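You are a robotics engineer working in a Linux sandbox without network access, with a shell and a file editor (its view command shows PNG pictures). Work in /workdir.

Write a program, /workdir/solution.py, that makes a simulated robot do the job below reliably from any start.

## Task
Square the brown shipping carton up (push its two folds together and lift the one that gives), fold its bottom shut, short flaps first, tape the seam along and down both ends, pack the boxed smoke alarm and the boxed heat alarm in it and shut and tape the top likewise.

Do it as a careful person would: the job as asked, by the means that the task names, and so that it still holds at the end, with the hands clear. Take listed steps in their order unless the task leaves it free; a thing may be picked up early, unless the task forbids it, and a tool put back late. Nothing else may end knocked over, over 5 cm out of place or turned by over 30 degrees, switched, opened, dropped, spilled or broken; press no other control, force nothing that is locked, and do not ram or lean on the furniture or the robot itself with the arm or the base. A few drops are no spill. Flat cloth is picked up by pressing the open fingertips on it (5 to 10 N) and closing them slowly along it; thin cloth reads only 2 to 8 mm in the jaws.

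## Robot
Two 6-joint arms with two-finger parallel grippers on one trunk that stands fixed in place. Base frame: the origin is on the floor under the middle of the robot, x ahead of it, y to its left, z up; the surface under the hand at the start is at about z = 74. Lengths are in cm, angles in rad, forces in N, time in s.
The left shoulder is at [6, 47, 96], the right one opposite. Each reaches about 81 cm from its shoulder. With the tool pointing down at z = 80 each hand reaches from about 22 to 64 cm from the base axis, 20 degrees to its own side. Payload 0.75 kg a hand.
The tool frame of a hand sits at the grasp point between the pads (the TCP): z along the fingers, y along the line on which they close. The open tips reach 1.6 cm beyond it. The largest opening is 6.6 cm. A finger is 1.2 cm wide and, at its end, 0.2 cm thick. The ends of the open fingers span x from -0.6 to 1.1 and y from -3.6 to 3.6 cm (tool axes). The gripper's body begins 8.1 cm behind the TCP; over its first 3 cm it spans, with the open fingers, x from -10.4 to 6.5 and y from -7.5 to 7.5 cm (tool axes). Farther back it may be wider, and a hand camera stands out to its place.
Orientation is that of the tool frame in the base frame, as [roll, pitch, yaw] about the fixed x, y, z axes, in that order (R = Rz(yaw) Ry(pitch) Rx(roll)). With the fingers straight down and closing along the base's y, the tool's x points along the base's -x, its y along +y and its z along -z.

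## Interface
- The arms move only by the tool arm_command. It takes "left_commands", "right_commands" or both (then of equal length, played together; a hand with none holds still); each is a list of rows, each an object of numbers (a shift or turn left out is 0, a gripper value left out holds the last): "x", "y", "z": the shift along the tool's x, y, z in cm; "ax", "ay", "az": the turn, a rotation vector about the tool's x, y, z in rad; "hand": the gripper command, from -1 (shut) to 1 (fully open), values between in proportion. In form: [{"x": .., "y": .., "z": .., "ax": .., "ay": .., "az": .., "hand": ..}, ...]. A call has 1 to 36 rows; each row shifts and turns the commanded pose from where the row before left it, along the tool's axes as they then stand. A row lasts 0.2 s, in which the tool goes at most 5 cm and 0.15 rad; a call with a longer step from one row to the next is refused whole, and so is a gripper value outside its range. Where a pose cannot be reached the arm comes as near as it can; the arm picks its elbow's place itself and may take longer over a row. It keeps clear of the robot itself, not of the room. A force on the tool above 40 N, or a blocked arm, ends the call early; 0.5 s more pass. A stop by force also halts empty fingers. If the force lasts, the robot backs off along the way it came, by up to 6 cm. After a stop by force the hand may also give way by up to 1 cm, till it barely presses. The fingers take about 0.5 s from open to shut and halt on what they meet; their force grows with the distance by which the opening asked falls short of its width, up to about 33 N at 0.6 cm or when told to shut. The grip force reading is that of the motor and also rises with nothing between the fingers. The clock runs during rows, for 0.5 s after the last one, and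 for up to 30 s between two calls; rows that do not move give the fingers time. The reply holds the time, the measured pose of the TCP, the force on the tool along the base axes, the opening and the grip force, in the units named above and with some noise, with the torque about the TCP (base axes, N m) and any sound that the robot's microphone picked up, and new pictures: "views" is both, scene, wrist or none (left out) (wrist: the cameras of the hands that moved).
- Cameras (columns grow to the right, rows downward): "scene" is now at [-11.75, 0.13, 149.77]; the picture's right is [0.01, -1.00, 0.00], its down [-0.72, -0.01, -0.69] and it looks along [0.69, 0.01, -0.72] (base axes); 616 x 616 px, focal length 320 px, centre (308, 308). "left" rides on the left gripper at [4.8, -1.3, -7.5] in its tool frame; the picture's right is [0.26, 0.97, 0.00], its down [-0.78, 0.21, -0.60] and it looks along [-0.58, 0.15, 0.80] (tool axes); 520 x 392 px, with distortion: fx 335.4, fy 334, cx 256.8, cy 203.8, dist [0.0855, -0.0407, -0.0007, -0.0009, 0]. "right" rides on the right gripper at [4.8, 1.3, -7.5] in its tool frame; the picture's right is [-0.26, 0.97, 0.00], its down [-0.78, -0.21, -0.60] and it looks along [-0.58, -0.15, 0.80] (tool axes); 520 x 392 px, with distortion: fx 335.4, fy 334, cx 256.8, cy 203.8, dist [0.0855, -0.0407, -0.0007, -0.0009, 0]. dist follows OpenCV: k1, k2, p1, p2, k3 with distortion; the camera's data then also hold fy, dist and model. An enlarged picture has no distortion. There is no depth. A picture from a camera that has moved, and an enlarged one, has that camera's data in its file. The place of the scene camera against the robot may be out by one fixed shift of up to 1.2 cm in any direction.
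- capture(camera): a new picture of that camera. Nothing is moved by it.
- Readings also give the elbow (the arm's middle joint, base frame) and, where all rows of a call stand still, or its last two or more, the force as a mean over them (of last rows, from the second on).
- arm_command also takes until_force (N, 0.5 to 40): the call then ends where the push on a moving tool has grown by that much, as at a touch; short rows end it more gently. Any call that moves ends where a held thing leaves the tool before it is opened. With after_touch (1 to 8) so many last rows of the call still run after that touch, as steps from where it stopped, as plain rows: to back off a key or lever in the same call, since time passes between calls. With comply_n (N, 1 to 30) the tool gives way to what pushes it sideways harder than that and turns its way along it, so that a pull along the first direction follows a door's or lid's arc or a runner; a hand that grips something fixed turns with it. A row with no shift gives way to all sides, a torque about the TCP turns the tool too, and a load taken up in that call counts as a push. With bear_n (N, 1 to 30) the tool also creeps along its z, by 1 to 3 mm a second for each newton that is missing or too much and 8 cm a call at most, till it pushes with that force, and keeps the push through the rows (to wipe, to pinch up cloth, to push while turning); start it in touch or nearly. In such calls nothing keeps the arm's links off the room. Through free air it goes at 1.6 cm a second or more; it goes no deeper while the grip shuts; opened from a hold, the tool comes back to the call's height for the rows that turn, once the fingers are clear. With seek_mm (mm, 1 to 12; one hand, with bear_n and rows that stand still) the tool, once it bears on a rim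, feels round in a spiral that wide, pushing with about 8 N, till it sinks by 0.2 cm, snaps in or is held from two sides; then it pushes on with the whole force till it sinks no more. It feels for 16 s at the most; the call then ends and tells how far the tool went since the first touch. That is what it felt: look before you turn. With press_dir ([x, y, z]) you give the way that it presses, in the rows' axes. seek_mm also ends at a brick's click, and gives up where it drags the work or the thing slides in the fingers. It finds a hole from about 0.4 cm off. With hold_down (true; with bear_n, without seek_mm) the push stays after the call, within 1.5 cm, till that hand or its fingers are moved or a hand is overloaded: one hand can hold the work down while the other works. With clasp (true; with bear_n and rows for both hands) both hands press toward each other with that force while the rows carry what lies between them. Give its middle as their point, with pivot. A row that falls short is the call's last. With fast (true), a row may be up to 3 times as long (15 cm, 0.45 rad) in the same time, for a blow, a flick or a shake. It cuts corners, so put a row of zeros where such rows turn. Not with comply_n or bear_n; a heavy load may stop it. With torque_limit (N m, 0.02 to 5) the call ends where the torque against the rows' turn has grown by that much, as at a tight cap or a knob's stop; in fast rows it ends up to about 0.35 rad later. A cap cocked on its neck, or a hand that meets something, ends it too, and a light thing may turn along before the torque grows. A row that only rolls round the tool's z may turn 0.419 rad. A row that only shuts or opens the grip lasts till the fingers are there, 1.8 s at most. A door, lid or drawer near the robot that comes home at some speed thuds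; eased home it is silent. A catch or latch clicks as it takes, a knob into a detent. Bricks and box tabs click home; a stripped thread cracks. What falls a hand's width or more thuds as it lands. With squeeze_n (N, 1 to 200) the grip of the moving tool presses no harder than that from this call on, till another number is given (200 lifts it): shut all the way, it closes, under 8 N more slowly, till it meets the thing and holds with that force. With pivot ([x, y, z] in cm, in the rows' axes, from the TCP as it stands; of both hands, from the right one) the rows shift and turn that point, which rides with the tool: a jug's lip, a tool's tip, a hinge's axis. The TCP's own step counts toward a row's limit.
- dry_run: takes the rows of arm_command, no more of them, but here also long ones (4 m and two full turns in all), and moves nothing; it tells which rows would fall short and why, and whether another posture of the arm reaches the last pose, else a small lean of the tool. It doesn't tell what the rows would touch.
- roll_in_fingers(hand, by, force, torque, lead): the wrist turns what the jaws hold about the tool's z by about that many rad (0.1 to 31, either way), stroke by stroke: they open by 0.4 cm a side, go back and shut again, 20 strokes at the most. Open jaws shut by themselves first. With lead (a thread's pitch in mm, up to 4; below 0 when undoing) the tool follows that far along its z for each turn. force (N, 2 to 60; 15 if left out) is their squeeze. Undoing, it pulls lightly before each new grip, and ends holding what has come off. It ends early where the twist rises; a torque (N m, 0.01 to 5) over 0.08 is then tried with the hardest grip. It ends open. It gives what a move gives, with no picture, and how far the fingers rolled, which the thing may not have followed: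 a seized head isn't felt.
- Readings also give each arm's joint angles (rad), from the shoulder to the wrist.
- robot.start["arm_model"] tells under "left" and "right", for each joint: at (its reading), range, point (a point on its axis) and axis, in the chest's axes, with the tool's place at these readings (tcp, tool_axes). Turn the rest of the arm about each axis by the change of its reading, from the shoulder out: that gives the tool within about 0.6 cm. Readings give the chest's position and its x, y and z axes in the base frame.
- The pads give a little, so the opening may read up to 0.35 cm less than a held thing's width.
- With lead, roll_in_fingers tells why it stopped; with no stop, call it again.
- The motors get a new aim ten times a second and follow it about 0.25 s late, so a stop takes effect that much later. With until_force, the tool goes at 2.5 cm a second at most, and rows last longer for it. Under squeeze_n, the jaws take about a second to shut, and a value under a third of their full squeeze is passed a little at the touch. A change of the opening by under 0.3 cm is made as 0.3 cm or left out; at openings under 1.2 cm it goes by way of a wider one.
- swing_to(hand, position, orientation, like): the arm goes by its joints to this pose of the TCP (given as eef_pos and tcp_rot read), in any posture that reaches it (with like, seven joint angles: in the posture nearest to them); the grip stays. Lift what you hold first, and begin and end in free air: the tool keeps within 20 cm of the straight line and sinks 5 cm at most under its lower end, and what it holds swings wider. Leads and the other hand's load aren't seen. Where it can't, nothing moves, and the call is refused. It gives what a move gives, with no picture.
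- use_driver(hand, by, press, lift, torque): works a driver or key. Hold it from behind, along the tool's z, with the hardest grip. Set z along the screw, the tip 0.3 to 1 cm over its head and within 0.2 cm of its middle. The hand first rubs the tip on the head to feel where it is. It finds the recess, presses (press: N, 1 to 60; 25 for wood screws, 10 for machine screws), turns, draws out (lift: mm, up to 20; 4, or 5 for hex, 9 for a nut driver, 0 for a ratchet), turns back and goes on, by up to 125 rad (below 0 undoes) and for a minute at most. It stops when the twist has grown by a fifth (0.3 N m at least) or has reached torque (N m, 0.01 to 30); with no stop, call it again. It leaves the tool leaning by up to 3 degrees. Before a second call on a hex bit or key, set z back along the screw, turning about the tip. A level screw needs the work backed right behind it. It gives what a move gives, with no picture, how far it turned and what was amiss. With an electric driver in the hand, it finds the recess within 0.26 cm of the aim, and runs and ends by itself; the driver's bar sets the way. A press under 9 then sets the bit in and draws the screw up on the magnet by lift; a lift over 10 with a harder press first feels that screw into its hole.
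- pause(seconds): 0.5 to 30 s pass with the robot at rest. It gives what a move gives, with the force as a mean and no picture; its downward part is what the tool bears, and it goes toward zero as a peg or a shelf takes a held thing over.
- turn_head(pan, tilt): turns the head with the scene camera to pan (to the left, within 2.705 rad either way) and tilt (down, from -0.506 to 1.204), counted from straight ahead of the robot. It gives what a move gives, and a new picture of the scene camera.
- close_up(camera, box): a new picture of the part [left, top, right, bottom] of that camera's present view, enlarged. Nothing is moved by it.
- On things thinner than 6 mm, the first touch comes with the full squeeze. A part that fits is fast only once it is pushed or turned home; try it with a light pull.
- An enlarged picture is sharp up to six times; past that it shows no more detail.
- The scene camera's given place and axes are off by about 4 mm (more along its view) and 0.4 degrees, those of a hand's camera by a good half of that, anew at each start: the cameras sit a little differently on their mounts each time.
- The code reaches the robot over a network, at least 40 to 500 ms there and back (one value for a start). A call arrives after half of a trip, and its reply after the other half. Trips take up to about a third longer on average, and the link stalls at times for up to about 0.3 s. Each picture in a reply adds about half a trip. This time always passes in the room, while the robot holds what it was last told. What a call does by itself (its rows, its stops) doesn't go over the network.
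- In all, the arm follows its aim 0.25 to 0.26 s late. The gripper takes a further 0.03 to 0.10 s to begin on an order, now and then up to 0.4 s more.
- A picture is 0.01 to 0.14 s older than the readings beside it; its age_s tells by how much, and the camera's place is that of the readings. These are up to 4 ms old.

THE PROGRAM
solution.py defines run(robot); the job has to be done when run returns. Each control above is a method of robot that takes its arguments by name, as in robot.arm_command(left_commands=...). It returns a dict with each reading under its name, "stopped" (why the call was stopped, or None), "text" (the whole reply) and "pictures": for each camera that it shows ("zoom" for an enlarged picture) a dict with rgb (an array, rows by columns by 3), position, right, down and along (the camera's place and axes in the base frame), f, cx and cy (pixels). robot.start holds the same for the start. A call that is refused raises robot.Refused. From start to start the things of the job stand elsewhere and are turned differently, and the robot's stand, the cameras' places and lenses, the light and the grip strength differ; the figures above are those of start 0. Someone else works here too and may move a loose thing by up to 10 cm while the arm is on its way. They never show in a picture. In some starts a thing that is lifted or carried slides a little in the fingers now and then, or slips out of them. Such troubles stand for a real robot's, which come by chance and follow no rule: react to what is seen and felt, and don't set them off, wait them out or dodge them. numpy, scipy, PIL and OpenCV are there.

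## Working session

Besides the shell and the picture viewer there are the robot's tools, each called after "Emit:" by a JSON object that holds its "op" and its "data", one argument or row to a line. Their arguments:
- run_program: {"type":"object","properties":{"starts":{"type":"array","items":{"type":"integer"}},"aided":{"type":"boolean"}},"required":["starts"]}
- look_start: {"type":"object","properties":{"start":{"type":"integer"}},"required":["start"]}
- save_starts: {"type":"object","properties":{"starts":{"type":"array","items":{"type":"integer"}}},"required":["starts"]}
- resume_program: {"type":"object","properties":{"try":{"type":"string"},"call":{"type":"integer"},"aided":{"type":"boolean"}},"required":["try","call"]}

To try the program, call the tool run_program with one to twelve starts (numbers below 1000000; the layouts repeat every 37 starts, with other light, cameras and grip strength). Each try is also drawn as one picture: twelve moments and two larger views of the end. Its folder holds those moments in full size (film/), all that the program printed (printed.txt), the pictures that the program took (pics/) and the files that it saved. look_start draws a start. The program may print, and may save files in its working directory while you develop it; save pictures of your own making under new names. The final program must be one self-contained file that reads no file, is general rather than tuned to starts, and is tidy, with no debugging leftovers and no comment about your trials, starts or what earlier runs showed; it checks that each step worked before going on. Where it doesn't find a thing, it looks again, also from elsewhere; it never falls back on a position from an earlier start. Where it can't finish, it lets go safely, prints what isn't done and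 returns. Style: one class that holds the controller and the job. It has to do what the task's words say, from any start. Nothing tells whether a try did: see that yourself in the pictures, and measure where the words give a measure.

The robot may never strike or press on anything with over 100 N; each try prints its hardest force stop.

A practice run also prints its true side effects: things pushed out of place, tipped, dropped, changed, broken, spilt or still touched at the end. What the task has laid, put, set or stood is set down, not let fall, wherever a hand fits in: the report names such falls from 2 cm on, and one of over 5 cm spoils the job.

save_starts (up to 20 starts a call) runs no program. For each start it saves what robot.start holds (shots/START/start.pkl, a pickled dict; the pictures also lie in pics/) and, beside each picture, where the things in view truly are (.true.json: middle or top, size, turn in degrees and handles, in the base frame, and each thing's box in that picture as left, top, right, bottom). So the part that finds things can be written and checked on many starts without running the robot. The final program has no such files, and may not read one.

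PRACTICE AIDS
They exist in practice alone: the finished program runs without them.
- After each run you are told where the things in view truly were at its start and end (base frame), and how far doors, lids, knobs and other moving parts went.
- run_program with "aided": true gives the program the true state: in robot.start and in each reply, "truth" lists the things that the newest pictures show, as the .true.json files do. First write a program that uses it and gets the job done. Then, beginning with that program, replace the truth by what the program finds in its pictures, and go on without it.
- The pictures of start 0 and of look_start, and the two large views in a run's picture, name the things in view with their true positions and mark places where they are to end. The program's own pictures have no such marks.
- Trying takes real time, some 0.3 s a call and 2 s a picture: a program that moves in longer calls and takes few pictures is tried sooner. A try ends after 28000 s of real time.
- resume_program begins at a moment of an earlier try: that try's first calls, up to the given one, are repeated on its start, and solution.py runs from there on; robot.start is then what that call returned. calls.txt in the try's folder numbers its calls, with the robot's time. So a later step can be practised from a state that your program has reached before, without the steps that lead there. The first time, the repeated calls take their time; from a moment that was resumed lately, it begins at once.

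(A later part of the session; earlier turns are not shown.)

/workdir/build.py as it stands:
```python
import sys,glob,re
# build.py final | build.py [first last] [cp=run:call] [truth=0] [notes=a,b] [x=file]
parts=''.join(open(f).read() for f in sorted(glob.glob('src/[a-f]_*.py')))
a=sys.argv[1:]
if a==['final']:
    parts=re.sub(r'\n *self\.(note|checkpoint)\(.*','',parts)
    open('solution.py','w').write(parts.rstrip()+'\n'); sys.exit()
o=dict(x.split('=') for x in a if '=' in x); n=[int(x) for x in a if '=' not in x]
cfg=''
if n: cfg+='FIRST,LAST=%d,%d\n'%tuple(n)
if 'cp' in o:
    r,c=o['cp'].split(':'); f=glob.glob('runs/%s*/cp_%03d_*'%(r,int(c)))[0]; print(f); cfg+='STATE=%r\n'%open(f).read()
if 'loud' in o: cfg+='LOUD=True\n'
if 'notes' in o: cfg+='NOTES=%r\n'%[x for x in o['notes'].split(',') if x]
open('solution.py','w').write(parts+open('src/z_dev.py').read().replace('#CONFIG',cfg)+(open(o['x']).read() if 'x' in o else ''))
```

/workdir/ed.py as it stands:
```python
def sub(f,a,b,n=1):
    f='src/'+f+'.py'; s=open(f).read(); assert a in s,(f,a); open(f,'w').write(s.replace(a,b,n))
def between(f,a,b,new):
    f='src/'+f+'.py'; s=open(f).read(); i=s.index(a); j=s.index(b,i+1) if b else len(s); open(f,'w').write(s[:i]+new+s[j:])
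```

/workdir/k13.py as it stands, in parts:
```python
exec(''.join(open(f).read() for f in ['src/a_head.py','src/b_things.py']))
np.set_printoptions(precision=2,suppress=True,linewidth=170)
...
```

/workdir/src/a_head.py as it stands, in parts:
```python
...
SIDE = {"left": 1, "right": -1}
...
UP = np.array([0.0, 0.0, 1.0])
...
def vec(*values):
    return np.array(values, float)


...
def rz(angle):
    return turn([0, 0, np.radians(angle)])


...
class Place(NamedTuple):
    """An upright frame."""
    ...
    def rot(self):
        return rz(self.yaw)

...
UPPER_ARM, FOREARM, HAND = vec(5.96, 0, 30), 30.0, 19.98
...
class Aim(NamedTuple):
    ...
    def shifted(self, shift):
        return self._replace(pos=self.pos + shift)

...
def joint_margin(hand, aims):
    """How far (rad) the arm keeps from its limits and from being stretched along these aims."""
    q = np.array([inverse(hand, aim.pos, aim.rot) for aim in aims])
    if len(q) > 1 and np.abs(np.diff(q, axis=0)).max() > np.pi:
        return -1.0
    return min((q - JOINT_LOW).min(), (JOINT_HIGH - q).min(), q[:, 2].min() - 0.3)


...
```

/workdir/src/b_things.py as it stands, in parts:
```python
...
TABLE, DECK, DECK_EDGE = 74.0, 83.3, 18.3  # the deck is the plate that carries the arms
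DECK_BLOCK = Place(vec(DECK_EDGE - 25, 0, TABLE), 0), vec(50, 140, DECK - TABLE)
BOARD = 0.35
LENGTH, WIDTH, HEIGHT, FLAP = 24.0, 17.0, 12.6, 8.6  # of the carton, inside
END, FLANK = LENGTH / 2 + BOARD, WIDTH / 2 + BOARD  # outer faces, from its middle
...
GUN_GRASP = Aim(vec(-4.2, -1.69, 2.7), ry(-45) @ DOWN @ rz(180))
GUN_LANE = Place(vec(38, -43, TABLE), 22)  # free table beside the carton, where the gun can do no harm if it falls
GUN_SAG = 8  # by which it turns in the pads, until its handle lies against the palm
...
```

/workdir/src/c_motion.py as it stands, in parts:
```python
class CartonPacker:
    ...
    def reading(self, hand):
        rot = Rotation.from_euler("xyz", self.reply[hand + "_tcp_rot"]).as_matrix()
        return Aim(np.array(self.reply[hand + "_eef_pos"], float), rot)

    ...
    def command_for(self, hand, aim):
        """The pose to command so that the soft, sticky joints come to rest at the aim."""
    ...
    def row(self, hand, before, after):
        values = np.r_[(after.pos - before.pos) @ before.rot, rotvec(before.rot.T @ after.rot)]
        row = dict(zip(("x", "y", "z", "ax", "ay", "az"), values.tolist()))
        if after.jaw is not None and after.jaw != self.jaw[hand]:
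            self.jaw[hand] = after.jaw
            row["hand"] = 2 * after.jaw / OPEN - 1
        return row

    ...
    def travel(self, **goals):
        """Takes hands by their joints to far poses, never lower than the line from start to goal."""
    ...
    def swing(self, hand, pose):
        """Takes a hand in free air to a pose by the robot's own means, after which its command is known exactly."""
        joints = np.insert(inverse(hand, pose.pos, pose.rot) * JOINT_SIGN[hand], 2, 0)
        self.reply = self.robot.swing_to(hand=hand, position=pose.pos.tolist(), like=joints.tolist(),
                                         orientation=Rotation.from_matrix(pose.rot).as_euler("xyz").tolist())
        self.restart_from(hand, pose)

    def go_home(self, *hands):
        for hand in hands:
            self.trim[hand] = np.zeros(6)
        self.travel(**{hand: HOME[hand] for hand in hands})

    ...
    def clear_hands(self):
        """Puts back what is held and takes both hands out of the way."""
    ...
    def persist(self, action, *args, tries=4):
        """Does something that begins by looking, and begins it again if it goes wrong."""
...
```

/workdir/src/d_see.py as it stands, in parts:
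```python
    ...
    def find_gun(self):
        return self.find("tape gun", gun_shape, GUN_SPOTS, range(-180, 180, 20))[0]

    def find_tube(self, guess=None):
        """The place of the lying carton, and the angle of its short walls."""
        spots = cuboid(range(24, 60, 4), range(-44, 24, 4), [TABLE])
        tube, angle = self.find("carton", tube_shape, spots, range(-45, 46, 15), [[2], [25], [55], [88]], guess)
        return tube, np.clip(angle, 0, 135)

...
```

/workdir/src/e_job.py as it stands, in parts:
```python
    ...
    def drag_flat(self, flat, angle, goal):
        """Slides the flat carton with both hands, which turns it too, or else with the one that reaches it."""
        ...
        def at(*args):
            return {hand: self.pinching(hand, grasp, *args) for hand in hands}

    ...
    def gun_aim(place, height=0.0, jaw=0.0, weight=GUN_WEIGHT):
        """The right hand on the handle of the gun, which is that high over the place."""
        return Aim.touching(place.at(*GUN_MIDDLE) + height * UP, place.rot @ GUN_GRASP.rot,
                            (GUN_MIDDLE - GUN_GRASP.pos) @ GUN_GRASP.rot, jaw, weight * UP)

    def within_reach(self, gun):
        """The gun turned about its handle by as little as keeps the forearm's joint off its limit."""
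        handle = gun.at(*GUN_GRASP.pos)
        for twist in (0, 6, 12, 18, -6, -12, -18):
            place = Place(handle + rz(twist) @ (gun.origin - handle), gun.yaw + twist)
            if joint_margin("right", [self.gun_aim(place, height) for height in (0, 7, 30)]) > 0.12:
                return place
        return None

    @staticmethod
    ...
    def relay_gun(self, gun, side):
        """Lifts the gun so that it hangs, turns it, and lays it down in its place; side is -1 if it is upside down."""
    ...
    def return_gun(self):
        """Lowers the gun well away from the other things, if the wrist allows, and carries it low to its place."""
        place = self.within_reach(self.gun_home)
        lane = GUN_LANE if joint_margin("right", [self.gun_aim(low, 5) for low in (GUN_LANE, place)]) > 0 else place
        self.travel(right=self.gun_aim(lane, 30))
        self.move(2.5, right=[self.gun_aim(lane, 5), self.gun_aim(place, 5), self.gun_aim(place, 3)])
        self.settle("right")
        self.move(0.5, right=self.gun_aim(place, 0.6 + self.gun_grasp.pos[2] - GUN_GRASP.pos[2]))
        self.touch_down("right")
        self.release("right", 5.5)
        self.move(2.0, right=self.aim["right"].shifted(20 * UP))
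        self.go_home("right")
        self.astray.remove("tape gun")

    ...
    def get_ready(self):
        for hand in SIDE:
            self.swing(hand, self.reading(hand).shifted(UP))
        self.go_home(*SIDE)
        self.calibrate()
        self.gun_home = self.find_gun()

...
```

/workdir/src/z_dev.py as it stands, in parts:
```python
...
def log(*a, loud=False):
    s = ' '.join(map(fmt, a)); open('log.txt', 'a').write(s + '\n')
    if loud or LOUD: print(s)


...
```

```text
truly, at the end (base frame, cm): brown shipping carton middle [43.3, -7.7, 80.5], turned -41.0 degrees; boxed smoke alarm middle [41.8, -17.9, 79.9], turned -37.0 degrees; boxed heat alarm middle [33.0, -10.5, 79.9], turned 143.0 degrees; brown shipping carton back top flap middle [35.0, -17.8, 86.8], turned to 89.9 degrees (shut 90.0, open 0.0); brown shipping carton right top flap middle [43.6, -19.6, 86.4], turned to 89.7 degrees (shut 90.0, open 0.0); brown shipping carton back wall middle [32.2, -21.1, 80.5], turned to 91.2 degrees (shut 90.0, open 0.0); brown shipping carton front top flap middle [40.4, -11.0, 86.9], turned to 88.7 degrees (shut 90.0, open 0.0); brown shipping carton right wall middle [47.0, -22.4, 80.5], turned to 88.8 degrees (shut 90.0, open 0.0); brown shipping carton left top flap middle [31.8, -9.2, 86.4], turned to 89.7 degrees (shut 90.0, open 0.0); red tape gun middle [48.5, -48.5, 76.9], turned 5.0 degrees
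truly, parts that move: brown shipping carton front bottom flap turns from 90 (shut) to 0 (open) degrees: 0 at the start, -5.4 to 90.3 on the way, 90 at the end; brown shipping carton left bottom flap turns from 90 (shut) to 0 (open) degrees: 0 at the start, 0 to 94.2 on the way, 89.7 at the end; brown shipping carton back bottom flap turns from 90 (shut) to 0 (open) degrees: 0 at the start, -2.4 to 90 on the way, 90 at the end; brown shipping carton left wall turns from 90 (shut) to 0 (open) degrees: 2 at the start, 2 to 135 on the way, 88.8 at the end; brown shipping carton back wall turns from 90 (shut) to 0 (open) degrees: 178 at the start, 45 to 178 on the way, 91.2 at the end; brown shipping carton left top flap turns from 90 (shut) to 0 (open) degrees: 0 at the start, 0 to 97.7 on the way, 89.7 at the end; brown shipping carton front top flap turns from 90 (shut) to 0 (open) degrees: 0 at the start, -6.9 to 88.7 on the way, 88.7 at the end; brown shipping carton back top flap turns from 90 (shut) to 0 (open) degrees: 0 at the start, -9.5 to 90.3 on the way, 89.9 at the end
493 end  | (37.8 -14.4 80.5|49) wall - B - - - 90 T 90 90 89 90

start 97: the program ran to its end; ended at 871 s after 486 calls; force stops 0; side effects: none; picture: runs/134_start97/film.png
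truly, at the start (base frame, cm): boxed smoke alarm middle [34.6, 9.2, 79.2], turned 108.0 degrees; brown shipping carton inside top [34.7, -17.2, 82.8], turned -73.0 degrees; boxed heat alarm middle [55.4, 6.4, 79.2], turned -167.0 degrees; brown shipping carton back bottom flap middle [35.0, -34.9, 75.2], turned to 0.0 degrees (shut 90.0, open 0.0); brown shipping carton front bottom flap middle [30.0, -18.7, 74.2], turned to 0.0 degrees (shut 90.0, open 0.0); brown shipping carton left bottom flap middle [29.4, -15.2, 74.9], turned to 0.0 degrees (shut 90.0, open 0.0); brown shipping carton back wall middle [45.2, -31.8, 75.2], turned to 178.0 degrees (shut 90.0, open 0.0); brown shipping carton left wall middle [39.2, -12.2, 74.9], turned to 2.0 degrees (shut 90.0, open 0.0); brown shipping carton back top flap middle [55.3, -28.7, 75.2], turned to 0.0 degrees (shut 90.0, open 0.0); brown shipping carton left top flap middle [48.9, -9.2, 74.9], turned to 0.0 degrees (shut 90.0, open 0.0); brown shipping carton front top flap middle [50.3, -12.4, 74.2], turned to 0.0 degrees (shut 90.0, open 0.0)
truly, at the end (base frame, cm): brown shipping carton middle [43.2, -8.1, 80.5], turned -42.0 degrees; brown shipping carton back top flap middle [34.6, -17.9, 86.8], turned to 90.2 degrees (shut 90.0, open 0.0); brown shipping carton right top flap middle [43.3, -19.8, 86.4], turned to 90.0 degrees (shut 90.0, open 0.0); brown shipping carton back wall middle [31.7, -21.1, 80.5], turned to 90.3 degrees (shut 90.0, open 0.0); brown shipping carton right wall middle [46.6, -22.7, 80.5], turned to 89.7 degrees (shut 90.0, open 0.0); brown shipping carton front top flap middle [40.3, -11.3, 86.8], turned to 90.3 degrees (shut 90.0, open 0.0); brown shipping carton left top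 flap middle [31.6, -9.3, 86.4], turned to 90.0 degrees (shut 90.0, open 0.0); red tape gun middle [43.0, -63.8, 76.9], turned 3.0 degrees
truly, parts that move: brown shipping carton back bottom flap turns from 90 (shut) to 0 (open) degrees: 0 at the start, -5.6 to 90.3 on the way, 90 at the end; brown shipping carton front bottom flap turns from 90 (shut) to 0 (open) degrees: 0 at the start, -4.6 to 90.3 on the way, 90 at the end; brown shipping carton left bottom flap turns from 90 (shut) to 0 (open) degrees: 0 at the start, 0 to 102.6 on the way, 89.7 at the end; brown shipping carton back wall turns from 90 (shut) to 0 (open) degrees: 178 at the start, 45 to 178 on the way, 90.3 at the end; brown shipping carton left wall turns from 90 (shut) to 0 (open) degrees: 2 at the start, 2 to 135 on the way, 89.7 at the end; brown shipping carton back top flap turns from 90 (shut) to 0 (open) degrees: 0 at the start, -6.9 to 90.3 on the way, 90.2 at the end; brown shipping carton left top flap turns from 90 (shut) to 0 (open) degrees: 0 at the start, 0 to 97.8 on the way, 90 at the end; brown shipping carton front top flap turns from 90 (shut) to 0 (open) degrees: 0 at the start, -10.1 to 90.3 on the way, 90.3 at the end
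486 end  | (37.5 -14.6 80.5|49) wall - B - - - 90 T 90 90 90 90

start 98: the program ran to its end; ended at 950 s after 514 calls; force stops 0; side effects: none; picture: runs/134_start98/film.png
truly, at the start (base frame, cm): brown shipping carton middle [38.5, -12.2, 74.2], turned -91.0 degrees; boxed smoke alarm middle [37.6, 9.0, 79.2], turned -17.0 degrees; brown shipping carton inside top [32.8, -12.1, 82.8], turned -91.0 degrees; boxed heat alarm middle [60.8, 3.9, 79.2], turned 156.0 degrees; brown shipping carton left bottom flap middle [28.3, -8.6, 74.9], turned to 0.0 degrees (shut 90.0, open 0.0); brown shipping carton front bottom flap middle [27.9, -12.1, 74.2], turned to 0.0 degrees (shut 90.0, open 0.0); brown shipping carton left wall middle [38.5, -8.7, 74.9], turned to 2.0 degrees (shut 90.0, open 0.0); brown shipping carton back bottom flap middle [27.7, -29.1, 75.2], turned to 0.0 degrees (shut 90.0, open 0.0); brown shipping carton back wall middle [38.3, -29.2, 75.2], turned to 178.0 degrees (shut 90.0, open 0.0); brown shipping carton left top flap middle [48.8, -8.8, 74.9], turned to 0.0 degrees (shut 90.0, open 0.0); brown shipping carton front top flap middle [49.1, -12.3, 74.2], turned to 0.0 degrees (shut 90.0, open 0.0); brown shipping carton back top flap middle [48.9, -29.3, 75.2], turned to 0.0 degrees (shut 90.0, open 0.0)
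truly, at the end (base frame, cm): brown shipping carton middle [43.8, -7.9, 80.5], turned -40.0 degrees; boxed smoke alarm middle [42.3, -17.8, 79.9], turned 139.0 degrees; boxed heat alarm middle [34.3, -10.6, 79.9], turned 136.0 degrees; brown shipping carton back top flap middle [35.4, -17.8, 86.8], turned to 89.9 degrees (shut 90.0, open 0.0); brown shipping carton right top flap middle [44.2, -19.6, 86.4], turned to 89.9 degrees (shut 90.0, open 0.0); brown shipping carton back wall middle [32.6, -21.1, 80.5], turned to 90.0 degrees (shut 90.0, open 0.0); brown shipping carton front top flap middle [41.0, -11.2, 86.8], turned to 90.2 degrees (shut 90.0, open 0.0); brown shipping carton left top flap middle [32.2, -9.4, 86.4], turned to 89.9 degrees (shut 90.0, open 0.0); brown shipping carton right wall middle [47.5, -22.4, 80.5], turned to 90.0 degrees (shut 90.0, open 0.0); red tape gun middle [48.1, -58.4, 76.9], turned 4.0 degrees
truly, parts that move: brown shipping carton left bottom flap turns from 90 (shut) to 0 (open) degrees: 0 at the start, 0 to 103.4 on the way, 89.7 at the end; brown shipping carton front bottom flap turns from 90 (shut) to 0 (open) degrees: 0 at the start, -3.3 to 90.3 on the way, 90 at the end; brown shipping carton left wall turns from 90 (shut) to 0 (open) degrees: 2 at the start, 2 to 135 on the way, 90 at the end; brown shipping carton back bottom flap turns from 90 (shut) to 0 (open) degrees: 0 at the start, -4.7 to 90.3 on the way, 90 at the end; brown shipping carton back wall turns from 90 (shut) to 0 (open) degrees: 178 at the start, 45 to 178 on the way, 90 at the end; brown shipping carton left top flap turns from 90 (shut) to 0 (open) degrees: 0 at the start, -0.1 to 97.8 on the way, 89.9 at the end; brown shipping carton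 front top flap turns from 90 (shut) to 0 (open) degrees: 0 at the start, -7.8 to 90.3 on the way, 90.2 at the end; brown shipping carton back top flap turns from 90 (shut) to 0 (open) degrees: 0 at the start, -9.1 to 90.3 on the way, 89.9 at the end
429 retry tape a thing slipped out of the fingers  | (37.9 -14.7 80.5|48) wall 90 B 90 - 90 90 T 90 90 88 90
446 fallen tape gun (56.5 -53.8 74.0|98) 0.28 0.91  
514 end  | (38.2 -14.5 80.5|49) wall - B - - - 90 T 90 90 90 90

start 99: the program ran to its end; ended at 874 s after 497 calls; force stops 0; side effects: none; picture: runs/134_start99/film.png
truly, at the start (base frame, cm): boxed smoke alarm middle [30.5, 14.9, 79.2], turned 122.0 degrees; brown shipping carton inside top [28.4, -13.1, 82.8], turned -92.0 degrees; boxed heat alarm middle [49.0, 9.8, 79.2], turned 40.0 degrees; brown shipping carton left wall middle [34.3, -9.8, 74.9], turned to 2.0 degrees (shut 90.0, open 0.0); brown shipping carton back wall middle [33.5, -30.3, 75.2], turned to 178.0 degrees (shut 90.0, open 0.0); brown shipping carton left bottom flap middle [24.0, -9.4, 74.9], turned to 0.0 degrees (shut 90.0, open 0.0); brown shipping carton front bottom flap middle [23.5, -12.9, 74.2], turned to 0.0 degrees (shut 90.0, open 0.0); brown shipping carton back bottom flap middle [22.9, -29.9, 75.2], turned to 0.0 degrees (shut 90.0, open 0.0); brown shipping carton left top flap middle [44.5, -10.2, 74.9], turned to 0.0 degrees (shut 90.0, open 0.0); brown shipping carton front top flap middle [44.8, -13.7, 74.2], turned to 0.0 degrees (shut 90.0, open 0.0); brown shipping carton back top flap middle [44.2, -30.7, 75.2], turned to 0.0 degrees (shut 90.0, open 0.0)
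truly, at the end (base frame, cm): brown shipping carton middle [43.8, -8.2, 80.5], turned -43.0 degrees; brown shipping carton back top flap middle [34.9, -17.8, 86.8], turned to 90.2 degrees (shut 90.0, open 0.0); brown shipping carton right top flap middle [43.7, -19.9, 86.4], turned to 90.0 degrees (shut 90.0, open 0.0); brown shipping carton back wall middle [32.0, -21.0, 80.5], turned to 90.0 degrees (shut 90.0, open 0.0); brown shipping carton front top flap middle [40.8, -11.4, 86.8], turned to 90.2 degrees (shut 90.0, open 0.0); brown shipping carton right wall middle [46.8, -22.9, 80.5], turned to 90.0 degrees (shut 90.0, open 0.0); brown shipping carton left top flap middle [32.1, -9.3, 86.4], turned to 90.0 degrees (shut 90.0, open 0.0); red tape gun middle [43.2, -54.0, 76.9], turned 3.0 degrees
truly, parts that move: brown shipping carton left wall turns from 90 (shut) to 0 (open) degrees: 2 at the start, 2 to 135 on the way, 90 at the end; brown shipping carton back wall turns from 90 (shut) to 0 (open) degrees: 178 at the start, 45 to 178 on the way, 90 at the end; brown shipping carton left bottom flap turns from 90 (shut) to 0 (open) degrees: 0 at the start, 0 to 99.3 on the way, 89.8 at the end; brown shipping carton front bottom flap turns from 90 (shut) to 0 (open) degrees: 0 at the start, -3.9 to 90.3 on the way, 90 at the end; brown shipping carton back bottom flap turns from 90 (shut) to 0 (open) degrees: 0 at the start, -4.7 to 90.3 on the way, 90 at the end; brown shipping carton left top flap turns from 90 (shut) to 0 (open) degrees: 0 at the start, 0 to 97.9 on the way, 90 at the end; brown shipping carton front top flap turns from 90 (shut) to 0 (open) degrees: 0 at the start, -9.2 to 90.3 on the way, 90.2 at the end; brown shipping carton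 back top flap turns from 90 (shut) to 0 (open) degrees: 0 at the start, -7.2 to 90.3 on the way, 90.2 at the end
109 retry square_up the carton did not open  |  [36.4 -1.4 74.9] [ 38.1 -21.9  75.2] wall 2 B 0 - 0 0 T 0 - 0 0
497 end  | (37.9 -14.6 80.5|47) wall - B - - - 90 T 90 90 90 90

start 100: the program ran to its end; ended at 896 s after 470 calls; force stops 0; side effects: none; picture: runs/134_start100/film.png
truly, at the start (base frame, cm): brown shipping carton middle [43.7, -8.4, 74.2], turned -79.0 degrees; boxed smoke alarm middle [41.7, 24.9, 79.2], turned -30.0 degrees; brown shipping carton inside top [38.1, -9.5, 82.8], turned -79.0 degrees; boxed heat alarm middle [52.4, 12.9, 79.2], turned 33.0 degrees; brown shipping carton left bottom flap middle [33.0, -7.0, 74.9], turned to 0.0 degrees (shut 90.0, open 0.0); brown shipping carton front bottom flap middle [33.3, -10.5, 74.2], turned to 0.0 degrees (shut 90.0, open 0.0); brown shipping carton left wall middle [43.0, -5.0, 74.9], turned to 2.0 degrees (shut 90.0, open 0.0); brown shipping carton back bottom flap middle [36.6, -27.2, 75.2], turned to 0.0 degrees (shut 90.0, open 0.0); brown shipping carton back wall middle [47.0, -25.1, 75.2], turned to 178.0 degrees (shut 90.0, open 0.0); brown shipping carton left top flap middle [53.1, -3.0, 74.9], turned to 0.0 degrees (shut 90.0, open 0.0); brown shipping carton front top flap middle [54.2, -6.4, 74.2], turned to 0.0 degrees (shut 90.0, open 0.0); brown shipping carton back top flap middle [57.4, -23.0, 75.2], turned to 0.0 degrees (shut 90.0, open 0.0)
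truly, at the end (base frame, cm): brown shipping carton middle [43.7, -7.6, 80.5], turned -42.0 degrees; boxed smoke alarm middle [42.4, -18.0, 79.9], turned -42.0 degrees; brown shipping carton inside top [37.9, -14.0, 74.8], turned -42.0 degrees; boxed heat alarm middle [33.9, -10.6, 79.9], turned 139.0 degrees; brown shipping carton back top flap middle [35.4, -17.7, 86.8], turned to 90.0 degrees (shut 90.0, open 0.0); brown shipping carton right top flap middle [43.8, -19.6, 86.4], turned to 89.7 degrees (shut 90.0, open 0.0); brown shipping carton back wall middle [32.5, -20.9, 80.5], turned to 92.3 degrees (shut 90.0, open 0.0); brown shipping carton front top flap middle [40.8, -10.8, 86.8], turned to 90.0 degrees (shut 90.0, open 0.0); brown shipping carton right wall middle [47.1, -22.4, 80.5], turned to 87.7 degrees (shut 90.0, open 0.0); brown shipping carton left top flap middle [32.4, -8.8, 86.4], turned to 89.7 degrees (shut 90.0, open 0.0); red tape gun middle [48.1, -48.7, 76.9], turned 5.0 degrees; brown shipping carton back bottom flap middle [35.4, -17.7, 74.2], turned to 90.0 degrees (shut 90.0, open 0.0)
truly, parts that move: brown shipping carton left bottom flap turns from 90 (shut) to 0 (open) degrees: 0 at the start, 0 to 104.8 on the way, 89.7 at the end; brown shipping carton front bottom flap turns from 90 (shut) to 0 (open) degrees: 0 at the start, -3.8 to 90.3 on the way, 90 at the end; brown shipping carton left wall turns from 90 (shut) to 0 (open) degrees: 2 at the start, 2 to 134.1 on the way, 87.7 at the end; brown shipping carton back bottom flap turns from 90 (shut) to 0 (open) degrees: 0 at the start, -4.7 to 90.3 on the way, 90 at the end; brown shipping carton back wall turns from 90 (shut) to 0 (open) degrees: 178 at the start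, 45.9 to 178 on the way, 92.3 at the end; brown shipping carton left top flap turns from 90 (shut) to 0 (open) degrees: 0 at the start, 0 to 97.9 on the way, 89.7 at the end; brown shipping carton front top flap turns from 90 (shut) to 0 (open) degrees: 0 at the start, -8.5 to 90.2 on the way, 90 at the end; brown shipping carton back top flap turns from 90 (shut) to 0 (open) degrees: 0 at the start, -8.3 to 90.3 on the way, 90 at the end
470 end  | (38.1 -14.2 80.5|48) wall - B - - - 90 T 90 90 90 90

start 101: the program ran to its end; ended at 976 s after 512 calls; force stops 0; side effects: none; picture: runs/134_start101/film.png
truly, at the start (base frame, cm): boxed smoke alarm middle [35.4, 9.4, 79.2], turned 143.0 degrees; brown shipping carton inside top [30.2, -17.9, 82.8], turned -86.0 degrees; boxed heat alarm middle [50.2, 5.0, 79.2], turned -54.0 degrees; brown shipping carton left bottom flap middle [25.4, -14.7, 74.9], turned to 0.0 degrees (shut 90.0, open 0.0); brown shipping carton left wall middle [35.6, -14.0, 74.9], turned to 2.0 degrees (shut 90.0, open 0.0); brown shipping carton front bottom flap middle [25.3, -18.3, 74.2], turned to 0.0 degrees (shut 90.0, open 0.0); brown shipping carton left top flap middle [45.9, -13.3, 74.9], turned to 0.0 degrees (shut 90.0, open 0.0); brown shipping carton back bottom flap middle [26.5, -35.2, 75.2], turned to 0.0 degrees (shut 90.0, open 0.0); brown shipping carton back wall middle [37.1, -34.4, 75.2], turned to 178.0 degrees (shut 90.0, open 0.0); brown shipping carton front top flap middle [46.5, -16.7, 74.2], turned to 0.0 degrees (shut 90.0, open 0.0); brown shipping carton back top flap middle [47.7, -33.7, 75.2], turned to 0.0 degrees (shut 90.0, open 0.0)
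truly, at the end (base frame, cm): brown shipping carton middle [42.9, -7.3, 80.5], turned -41.0 degrees; brown shipping carton back top flap middle [34.3, -17.2, 86.8], turned to 90.2 degrees (shut 90.0, open 0.0); brown shipping carton right top flap middle [43.1, -19.1, 86.4], turned to 90.0 degrees (shut 90.0, open 0.0); brown shipping carton back wall middle [31.5, -20.4, 80.5], turned to 90.2 degrees (shut 90.0, open 0.0); brown shipping carton right wall middle [46.4, -21.9, 80.5], turned to 89.8 degrees (shut 90.0, open 0.0); brown shipping carton front top flap middle [40.1, -10.6, 86.8], turned to 90.3 degrees (shut 90.0, open 0.0); brown shipping carton left top flap middle [31.3, -8.7, 86.4], turned to 90.0 degrees (shut 90.0, open 0.0)
truly, parts that move: brown shipping carton left bottom flap turns from 90 (shut) to 0 (open) degrees: 0 at the start, 0 to 102.3 on the way, 89.7 at the end; brown shipping carton left wall turns from 90 (shut) to 0 (open) degrees: 2 at the start, 2 to 135 on the way, 89.8 at the end; brown shipping carton front bottom flap turns from 90 (shut) to 0 (open) degrees: 0 at the start, -4.1 to 90.3 on the way, 90 at the end; brown shipping carton left top flap turns from 90 (shut) to 0 (open) degrees: 0 at the start, 0 to 98 on the way, 90 at the end; brown shipping carton back bottom flap turns from 90 (shut) to 0 (open) degrees: 0 at the start, -4.7 to 90.3 on the way, 90 at the end; brown shipping carton back wall turns from 90 (shut) to 0 (open) degrees: 178 at the start, 45 to 178 on the way, 90.2 at the end; brown shipping carton front top flap turns from 90 (shut) to 0 (open) degrees: 0 at the start, -9.6 to 90.3 on the way, 90.3 at the end; brown shipping carton back top flap turns from 90 (shut) to 0 (open) degrees: 0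 at the start, -8.5 to 90.3 on the way, 90.2 at the end
113 retry square_up the carton did not open  |  [36.6 -0.2 74.9] [ 38.3 -20.6  75.2] wall 2 B 0 - 0 0 T 0 - 0 0
512 end  | (37.2 -13.8 80.5|49) wall - B - - - 90 T 90 90 90 90
```

```bash
cd /workdir; grep -h "TEXT 257\|TEXT 281" runs/134_start90/log.txt; grep "gun\|retry" runs/134_start90/log.txt | cut -c1-120; cat > x8.py <<'E'
def custom(job):
    for hand in SIDE: job.swing(hand, job.reading(hand).shifted(UP))
    job.go_home(*SIDE)
    job.travel(right=job.gun_aim(GUN_LANE, 30))
    for h in (0, 5, 9):
      for yaw in (5, 14, 22):
        print('h', h, 'yaw', yaw)
        for y in (-43, -47, -51, -55, -59, -64):
            out = []
            for x in (34, 35, 36, 37, 38, 39, 40, 41):
                a = job.command_for('right', job.gun_aim(Place(vec(x, y, TABLE), yaw), 30)); b = job.command_for('right', job.gun_aim(Place(vec(x, y, TABLE), yaw), h))
                t = job.robot._r.dry_run(right_commands=[job.row('right', job.commanded['right'], a), job.row('right', a, b)])['text']
                out.append('B' if 'body' in t else '.' if 'short' not in t and 'reach' not in t else '?')
            print(y, ''.join(out))
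    print(t)
E
python3 build.py notes=x x=x8.py
```

```text
  TEXT 257 right hand out of reach, approached as far as the arm can: row 1 (row 1: the arm would meet the robot's body; 
  TEXT 281 right hand out of reach, approached as far as the arm can: row 15 (row 15: the arm would meet the robot's body
27 seen tape gun (36.9 -63.8 74.0|5) 0.92  ERR -0.48 0.01 0.0
207 seen tape gun (36.9 -63.8 74.0|5) 0.92  ERR -0.50 0.00 0.0
222 gun held [-5.02 -1.69  2.91] [ 0.   -8.87 -0.  ] 0.43  
255 retry tape a thing slipped out of the fingers  | (37.6 -14.2 88.9|49) wall - B 90 90 90 90 T - - 1 -
266 fallen tape gun (36.6 -43.6 74.0|60) 0.25 0.94  
270 seen tape gun (36.8 -43.9 74.0|41) 0.94  ERR -0.29 -0.18 1.0
282 retry tape a pose was out of reach  | (37.6 -14.2 88.9|49) wall - B - 90 90 - T - - 1 -
305 seen tape gun (37.4 -64.0 74.0|3) 0.92  ERR -0.43 0.03 0.2
466 seen tape gun (37.4 -64.0 74.0|4) 0.92  ERR -0.44 0.02 1.0
480 gun held [-4.88 -1.69  2.79] [ 0.   -8.28  0.  ] 0.44  
514 retry tape a pose was out of reach  | (38.0 -14.1 80.5|49) wall - B - - - 90 T - 90 - 90
539 seen tape gun (37.8 -64.0 74.0|3) 0.92  ERR -0.41 -0.06 0.4
```

Emit:
{"op": "run_program", "data": {
  "starts": [90]
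}}

```text
start 90: the program ran to its end; ended at 81 s after 437 calls; force stops 0; side effects: none; picture: runs/135_start90/film.png
truly, at the start (base frame, cm): brown shipping carton middle [31.1, -21.2, 74.2], turned -83.0 degrees; boxed smoke alarm middle [31.4, 2.4, 79.2], turned -2.0 degrees; brown shipping carton inside top [25.5, -22.0, 82.8], turned -83.0 degrees; boxed heat alarm middle [49.2, 7.4, 79.2], turned -175.0 degrees; brown shipping carton left wall middle [30.7, -17.7, 74.9], turned to 2.0 degrees (shut 90.0, open 0.0); brown shipping carton left top flap middle [40.8, -16.4, 74.9], turned to 0.0 degrees (shut 90.0, open 0.0); brown shipping carton left bottom flap middle [20.5, -19.1, 74.9], turned to 0.0 degrees (shut 90.0, open 0.0); brown shipping carton back wall middle [33.3, -38.1, 75.2], turned to 178.0 degrees (shut 90.0, open 0.0); brown shipping carton front top flap middle [41.7, -19.8, 74.2], turned to 0.0 degrees (shut 90.0, open 0.0); brown shipping carton back top flap middle [43.9, -36.7, 75.2], turned to 0.0 degrees (shut 90.0, open 0.0); brown shipping carton back bottom flap middle [22.8, -39.4, 75.2], turned to 0.0 degrees (shut 90.0, open 0.0)
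truly, at the end (base frame, cm): brown shipping carton middle [31.1, -21.2, 74.2], turned -83.0 degrees; boxed smoke alarm middle [31.4, 2.4, 79.2], turned -2.0 degrees; brown shipping carton inside top [25.5, -22.0, 82.8], turned -83.0 degrees; boxed heat alarm middle [49.2, 7.4, 79.2], turned -175.0 degrees; brown shipping carton back wall middle [33.3, -38.1, 75.2], turned to 178.0 degrees (shut 90.0, open 0.0); brown shipping carton back top flap middle [43.9, -36.7, 75.2], turned to 0.0 degrees (shut 90.0, open 0.0); brown shipping carton back bottom flap middle [22.8, -39.4, 75.2], turned to 0.0 degrees (shut 90.0, open 0.0); red tape gun middle [37.4, -63.8, 76.9], turned 5.0 degrees; brown shipping carton front top flap middle [41.7, -19.8, 74.2], turned to 0.0 degrees (shut 90.0, open 0.0); brown shipping carton left wall middle [30.7, -17.7, 74.9], turned to 2.0 degrees (shut 90.0, open 0.0); brown shipping carton left top flap middle [40.8, -16.4, 74.9], turned to 0.0 degrees (shut 90.0, open 0.0); brown shipping carton left bottom flap middle [20.5, -19.1, 74.9], turned to 0.0 degrees (shut 90.0, open 0.0)
truly, parts that move: brown shipping carton left wall turns from 90 (shut) to 0 (open) degrees: 2 at the start, 2 to 2 on the way, 2 at the end; brown shipping carton left top flap turns from 90 (shut) to 0 (open) degrees: 0 at the start, 0 to 0 on the way, 0 at the end; brown shipping carton left bottom flap turns from 90 (shut) to 0 (open) degrees: 0 at the start, 0 to 0 on the way, 0 at the end; brown shipping carton back wall turns from 90 (shut) to 0 (open) degrees: 178 at the start, 178 to 178 on the way, 178 at the end; brown shipping carton front top flap turns from 90 (shut) to 0 (open) degrees: 0 at the start, 0 to 0 on the way, 0 at the end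; brown shipping carton back top flap turns from 90 (shut) to 0 (open) degrees: 0 at the start, 0 to 0 on the way, 0 at the end; brown shipping carton back bottom flap turns from 90 (shut) to 0 (open) degrees: 0 at the start, 0 to 0 on the way, 0 at the end
h 0 yaw 5
-43 B???????
-47 BBBBB???
-51 BBBBB???
-55 BBBBB???
-59 BBBB????
-64 ????????
h 0 yaw 14
-43 BBBB????
-47 BBBB????
-51 BBBB????
-55 BBBB????
-59 ????????
-64 ????????
h 0 yaw 22
-43 BBB?????
-47 BBB?????
-51 BBB?????
-55 ????????
-59 ????????
-64 ????????
h 5 yaw 5
-43 B???????
-47 BBBB????
-51 BBBB????
-55 BBBB????
-59 BBBB????
-64 ????????
h 5 yaw 14
-43 BBBB????
-47 BBBB????
-51 BBBB????
-55 BBBB????
-59 ????????
-64 ????????
h 5 yaw 22
-43 BBB?????
-47 BBB?????
-51 BBB?????
-55 ????????
-59 ????????
-64 ????????
h 9 yaw 5
-43 BB??????
-47 BBBB????
-51 BBB?????
-55 ????????
-59 ????????
-64 ????????
h 9 yaw 14
-43 BBB?????
-47 BBB?????
-51 ????????
-55 ????????
-59 ????????
-64 ????????
h 9 yaw 22
-43 BB??????
-47 B???????
-51 ????????
-55 ????????
-59 ????????
-64 ????????
every row is in reach
```

```bash
cd /workdir; cat > p2.py <<'E'
import sys; sys.path.insert(0,'/workdir')
from ed import *
sub('b_things','vec(38, -43, TABLE), 22)','vec(42, -43, TABLE), 22)')
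sub('b_things','''BOARD = 0.35
''','''WRIST_ROOM = 21.2, -64.5  # a low right wrist is clear of the robot's body beyond this x, or beyond this y
BOARD = 0.35
''')
sub('e_job','''for low in (GUN_LANE, place)]) > 0 else place''','''for low in (GUN_LANE, place)]) > 0 else place''')
sub('e_job','[self.gun_aim(low, 5) for low','[self.gun_aim(low, 9) for low')
sub('e_job','''[self.gun_aim(lane, 5), self.gun_aim(place, 5), self.gun_aim(place, 3)]''','''[self.gun_aim(lane, 9), self.gun_aim(place, 9), self.gun_aim(place, 3)]''')
sub('e_job','''        place = self.within_reach(self.gun_home)
''','''        place = self.within_reach(self.gun_home) or self.gun_home
''')
between('e_job','''        """The gun turned about its handle by as little''','''        return None
''','''        """The gun turned about its handle by as little as keeps the arm off its limits and off the robot's body."""
        handle = gun.at(*GUN_GRASP.pos)
        for twist in (0, 6, 12, 18, -6, -12, -18):
            place = Place(handle + rz(twist) @ (gun.origin - handle), gun.yaw + twist)
            aims = [self.gun_aim(place, height) for height in (0, 7, 30)]
            x, y, _ = aims[0].pos - HAND * aims[0].rot[:, 2]
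            if joint_margin("right", aims) > 0.12 and (x > WRIST_ROOM[0] or y < WRIST_ROOM[1]):
                return place
''')
E
python3 p2.py; cat > x8.py <<'E'
def custom(job):
    job.get_ready()
    job.persist(job.park_boxes); 
    tube, _ = job.find_tube()
    job.drag_flat(tube, 2, Place(vec(38, -4, TABLE), 0))
    home = job.gun_home
    for x, y, yaw in ((36, -51, 5), (34.5, -47, 15), (37, -56, -10), (38, -50, 5)):
        job.gun_home = Place(vec(x, y, TABLE), yaw)
        try: job.relay_gun(job.find_gun(), 1)
        except Trouble as t: log('LAYING FAILED', t, loud=True); job.clear_hands()
        job.gun_home = home
        g = job.find_gun(); log('lies', g, job.within_reach(g), loud=True)
        job.persist(job.tidy_gun)
        log('back', job.find_gun(), home, loud=True)
E
python3 build.py notes=x x=x8.py
```

```text
(no output)
```

Emit:
{"op": "run_program", "data": {
  "starts": [90,43],
  "aided": true
}}

```text
start 90: the program ran to its end; ended at 347 s after 233 calls; force stops 0; side effects: sh smoke is still touched; sh heat is still touched; picture: runs/136_start90/film.png
truly, at the start (base frame, cm): brown shipping carton middle [31.1, -21.2, 74.2], turned -83.0 degrees; boxed smoke alarm middle [31.4, 2.4, 79.2], turned -2.0 degrees; brown shipping carton inside top [25.5, -22.0, 82.8], turned -83.0 degrees; boxed heat alarm middle [49.2, 7.4, 79.2], turned -175.0 degrees; brown shipping carton left wall middle [30.7, -17.7, 74.9], turned to 2.0 degrees (shut 90.0, open 0.0); brown shipping carton left top flap middle [40.8, -16.4, 74.9], turned to 0.0 degrees (shut 90.0, open 0.0); brown shipping carton left bottom flap middle [20.5, -19.1, 74.9], turned to 0.0 degrees (shut 90.0, open 0.0); brown shipping carton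 back wall middle [33.3, -38.1, 75.2], turned to 178.0 degrees (shut 90.0, open 0.0); brown shipping carton front top flap middle [41.7, -19.8, 74.2], turned to 0.0 degrees (shut 90.0, open 0.0); brown shipping carton back top flap middle [43.9, -36.7, 75.2], turned to 0.0 degrees (shut 90.0, open 0.0); brown shipping carton back bottom flap middle [22.8, -39.4, 75.2], turned to 0.0 degrees (shut 90.0, open 0.0)
truly, at the end (base frame, cm): brown shipping carton middle [40.8, 4.3, 74.2], turned -105.0 degrees; boxed smoke alarm middle [-6.0, -2.4, 88.5], turned -89.0 degrees; brown shipping carton inside top [35.2, 5.8, 82.8], turned -105.0 degrees; boxed heat alarm middle [6.6, -2.9, 88.5], turned -89.0 degrees; red tape gun middle [35.3, -47.5, 76.9], turned 12.0 degrees; orange dust cap middle [33.5, -85.5, 75.0], turned -90.0 degrees; alarm cover middle [46.0, -85.5, 76.4], turned -65.0 degrees; brown shipping carton back wall middle [36.3, -12.1, 75.2], turned to 178.0 degrees (shut 90.0, open 0.0); brown shipping carton back bottom flap middle [26.1, -9.3, 75.2], turned to 0.0 degrees (shut 90.0, open 0.0); brown shipping carton back top flap middle [46.6, -14.9, 75.2], turned to 0.0 degrees (shut 90.0, open 0.0)
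truly, parts that move: brown shipping carton left wall turns from 90 (shut) to 0 (open) degrees: 2 at the start, 2 to 2 on the way, 2 at the end; brown shipping carton left top flap turns from 90 (shut) to 0 (open) degrees: 0 at the start, 0 to 0 on the way, 0 at the end; brown shipping carton left bottom flap turns from 90 (shut) to 0 (open) degrees: 0 at the start, 0 to 0 on the way, 0 at the end; brown shipping carton back wall turns from 90 (shut) to 0 (open) degrees: 178 at the start, 178 to 178 on the way, 178 at the end; brown shipping carton front top flap turns from 90 (shut) to 0 (open) degrees: 0 at the start, 0 to 0.1 on the way, 0.1 at the end; brown shipping carton back top flap turns from 90 (shut) to 0 (open) degrees: 0 at the start, 0 to 0 on the way, 0 at the end; brown shipping carton back bottom flap turns from 90 (shut) to 0 (open) degrees: 0 at the start, 0 to 0 on the way, 0 at the end; brown shipping carton front bottom flap turns from 90 (shut) to 0 (open) degrees: 0 at the start, 0 to 0.1 on the way, 0.1 at the end
89 relay 0 0 0 0 0.30  
lies (36.2 -51.8 74.0|2) None
115 fallen tape gun (36.2 -51.5 74.0|23) 0.24 0.91  
119 relay 0 0 0 0 0.23  
139 fallen tape gun (37.3 -63.8 74.0|23) 0.29 0.93  
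back (37.3 -64.1 74.0|2) (37.0 -63.9 74.0|5)
147 relay 0 0 0 0 0.30  
lies (35.0 -47.8 74.0|13) None
171 fallen tape gun (34.9 -47.4 74.0|33) 0.25 0.92  
175 relay 0 0 0 0 0.21  
  TEXT 180 right hand out of reach, approached as far as the arm can: row 4 (row 4: the arm would meet the robot's body; 
181 retry tidy_gun a pose was out of reach  |  wall - B - - - 0 T - - - 0
189 fallen tape gun (34.9 -47.4 74.0|33) 0.26 0.92  
193 relay 0 0 0 0 0.21  
  TEXT 197 right hand out of reach, approached as far as the arm can: row 4 (row 4: the arm would meet the robot's body; 
198 retry tidy_gun a pose was out of reach  |  wall - B - - - 0 T - - - 0
206 fallen tape gun (34.9 -47.3 74.0|33) 0.26 0.92  
210 relay 0 0 0 0 0.21  
  TEXT 215 right hand out of reach, approached as far as the arm can: row 4 (row 4: the arm would meet the robot's body; 
216 retry tidy_gun a pose was out of reach  |  wall - B - - - 0 T - - - 0
224 fallen tape gun (34.9 -47.4 74.0|33) 0.25 0.92  
228 relay 0 0 0 0 0.21  
  TEXT 232 right hand out of reach, approached as far as the arm can: row 4 (row 4: the arm would meet the robot's body; 
FAILED Trouble('a pose was out of reach') ['custom:1849', 'persist:748', 'tidy_gun:1659', 'ready_gun:1485', 'relay_gun:1471', 'move:578', 'play:544', 'after_stop:555']
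233 failed  |  wall - B - - - 0 T - - - 0

start 43: the program ran to its end; ended at 370 s after 230 calls; force stops 0; side effects: sh smoke is still touched; sh heat is still touched; picture: runs/136_start43/film.png
truly, at the start (base frame, cm): brown shipping carton middle [36.6, -9.8, 74.2], turned -82.0 degrees; boxed smoke alarm middle [34.6, 13.0, 79.2], turned -4.0 degrees; brown shipping carton inside top [30.9, -10.6, 82.8], turned -82.0 degrees; boxed heat alarm middle [49.8, 16.8, 79.2], turned -153.0 degrees; brown shipping carton left wall middle [36.1, -6.4, 74.9], turned to 2.0 degrees (shut 90.0, open 0.0); brown shipping carton left bottom flap middle [25.9, -7.8, 74.9], turned to 0.0 degrees (shut 90.0, open 0.0); brown shipping carton front bottom flap middle [26.0, -11.3, 74.2], turned to 0.0 degrees (shut 90.0, open 0.0); brown shipping carton left top flap middle [46.2, -4.9, 74.9], turned to 0.0 degrees (shut 90.0, open 0.0); brown shipping carton back bottom flap middle [28.4, -28.2, 75.2], turned to 0.0 degrees (shut 90.0, open 0.0); brown shipping carton front top flap middle [47.1, -8.3, 74.2], turned to 0.0 degrees (shut 90.0, open 0.0); brown shipping carton back wall middle [39.0, -26.7, 75.2], turned to 178.0 degrees (shut 90.0, open 0.0); brown shipping carton back top flap middle [49.5, -25.1, 75.2], turned to 0.0 degrees (shut 90.0, open 0.0)
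truly, at the end (base frame, cm): brown shipping carton middle [37.9, 3.5, 74.2], turned -90.0 degrees; boxed smoke alarm middle [-7.1, -4.4, 88.5], turned 88.0 degrees; brown shipping carton inside top [32.2, 3.5, 82.8], turned -90.0 degrees; boxed heat alarm middle [6.1, -4.1, 88.5], turned -92.0 degrees; red tape gun middle [34.8, -47.2, 76.9], turned 15.0 degrees; small circuit board middle [27.5, -77.9, 76.1], turned -90.0 degrees; pink board rest middle [27.5, -78.0, 74.7], turned -90.0 degrees; alarm cover middle [51.0, -75.5, 76.4], turned -65.0 degrees; brown shipping carton back bottom flap middle [27.4, -13.6, 75.2], turned to 0.0 degrees (shut 90.0, open 0.0); brown shipping carton back wall middle [38.0, -13.5, 75.2], turned to 178.0 degrees (shut 90.0, open 0.0)
truly, parts that move: brown shipping carton left wall turns from 90 (shut) to 0 (open) degrees: 2 at the start, 2 to 2 on the way, 2 at the end; brown shipping carton left bottom flap turns from 90 (shut) to 0 (open) degrees: 0 at the start, 0 to 0 on the way, 0 at the end; brown shipping carton front bottom flap turns from 90 (shut) to 0 (open) degrees: 0 at the start, 0 to 0 on the way, 0 at the end; brown shipping carton left top flap turns from 90 (shut) to 0 (open) degrees: 0 at the start, 0 to 0 on the way, 0 at the end; brown shipping carton back bottom flap turns from 90 (shut) to 0 (open) degrees: 0 at the start, 0 to 0 on the way, 0 at the end; brown shipping carton front top flap turns from 90 (shut) to 0 (open) degrees: 0 at the start, 0 to 0 on the way, -0 at the end; brown shipping carton back wall turns from 90 (shut) to 0 (open) degrees: 178 at the start, 178 to 178 on the way, 178 at the end; brown shipping carton back top flap turns from 90 (shut) to 0 (open) degrees: 0 at the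 start, 0 to 0 on the way, 0 at the end
85 relay 0 0 0 0 0.30  
lies (36.1 -50.6 74.0|5) None
109 fallen tape gun (36.0 -50.3 74.0|26) 0.25 0.91  
113 relay 0 0 0 0 0.23  
133 fallen tape gun (42.2 -52.4 74.0|25) 0.26 0.91  
back (42.3 -52.8 74.0|5) (42.2 -53.3 74.0|5)
141 relay 0 0 0 0 0.30  
lies (34.7 -46.7 74.0|16) None
167 fallen tape gun (34.6 -46.3 74.0|36) 0.25 0.91  
171 relay 0 0 0 0 0.21  
  TEXT 175 right hand out of reach, approached as far as the arm can: row 4 (row 4: the arm would meet the robot's body; 
176 retry tidy_gun a pose was out of reach  |  wall - B - - - 0 T - - - -
184 fallen tape gun (34.6 -46.3 74.0|36) 0.25 0.91  
188 relay 0 0 0 0 0.21  
  TEXT 193 right hand out of reach, approached as far as the arm can: row 4 (row 4: the arm would meet the robot's body; 
194 retry tidy_gun a pose was out of reach  |  wall - B - - - 0 T - - - -
202 fallen tape gun (34.6 -46.3 74.0|35) 0.25 0.91  
206 relay 0 0 0 0 0.21  
  TEXT 212 right hand out of reach, approached as far as the arm can: row 4 (row 4: the arm would meet the robot's body; 
213 retry tidy_gun a pose was out of reach  |  wall - B - - - 0 T - - - -
221 fallen tape gun (34.6 -46.3 74.0|36) 0.25 0.92  
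225 relay 0 0 0 0 0.21  
  TEXT 229 right hand out of reach, approached as far as the arm can: row 4 (row 4: the arm would meet the robot's body; 
FAILED Trouble('a pose was out of reach') ['custom:1849', 'persist:748', 'tidy_gun:1659', 'ready_gun:1485', 'relay_gun:1471', 'move:578', 'play:544', 'after_stop:555']
230 failed  |  wall - B - - - 0 T - - - -
```

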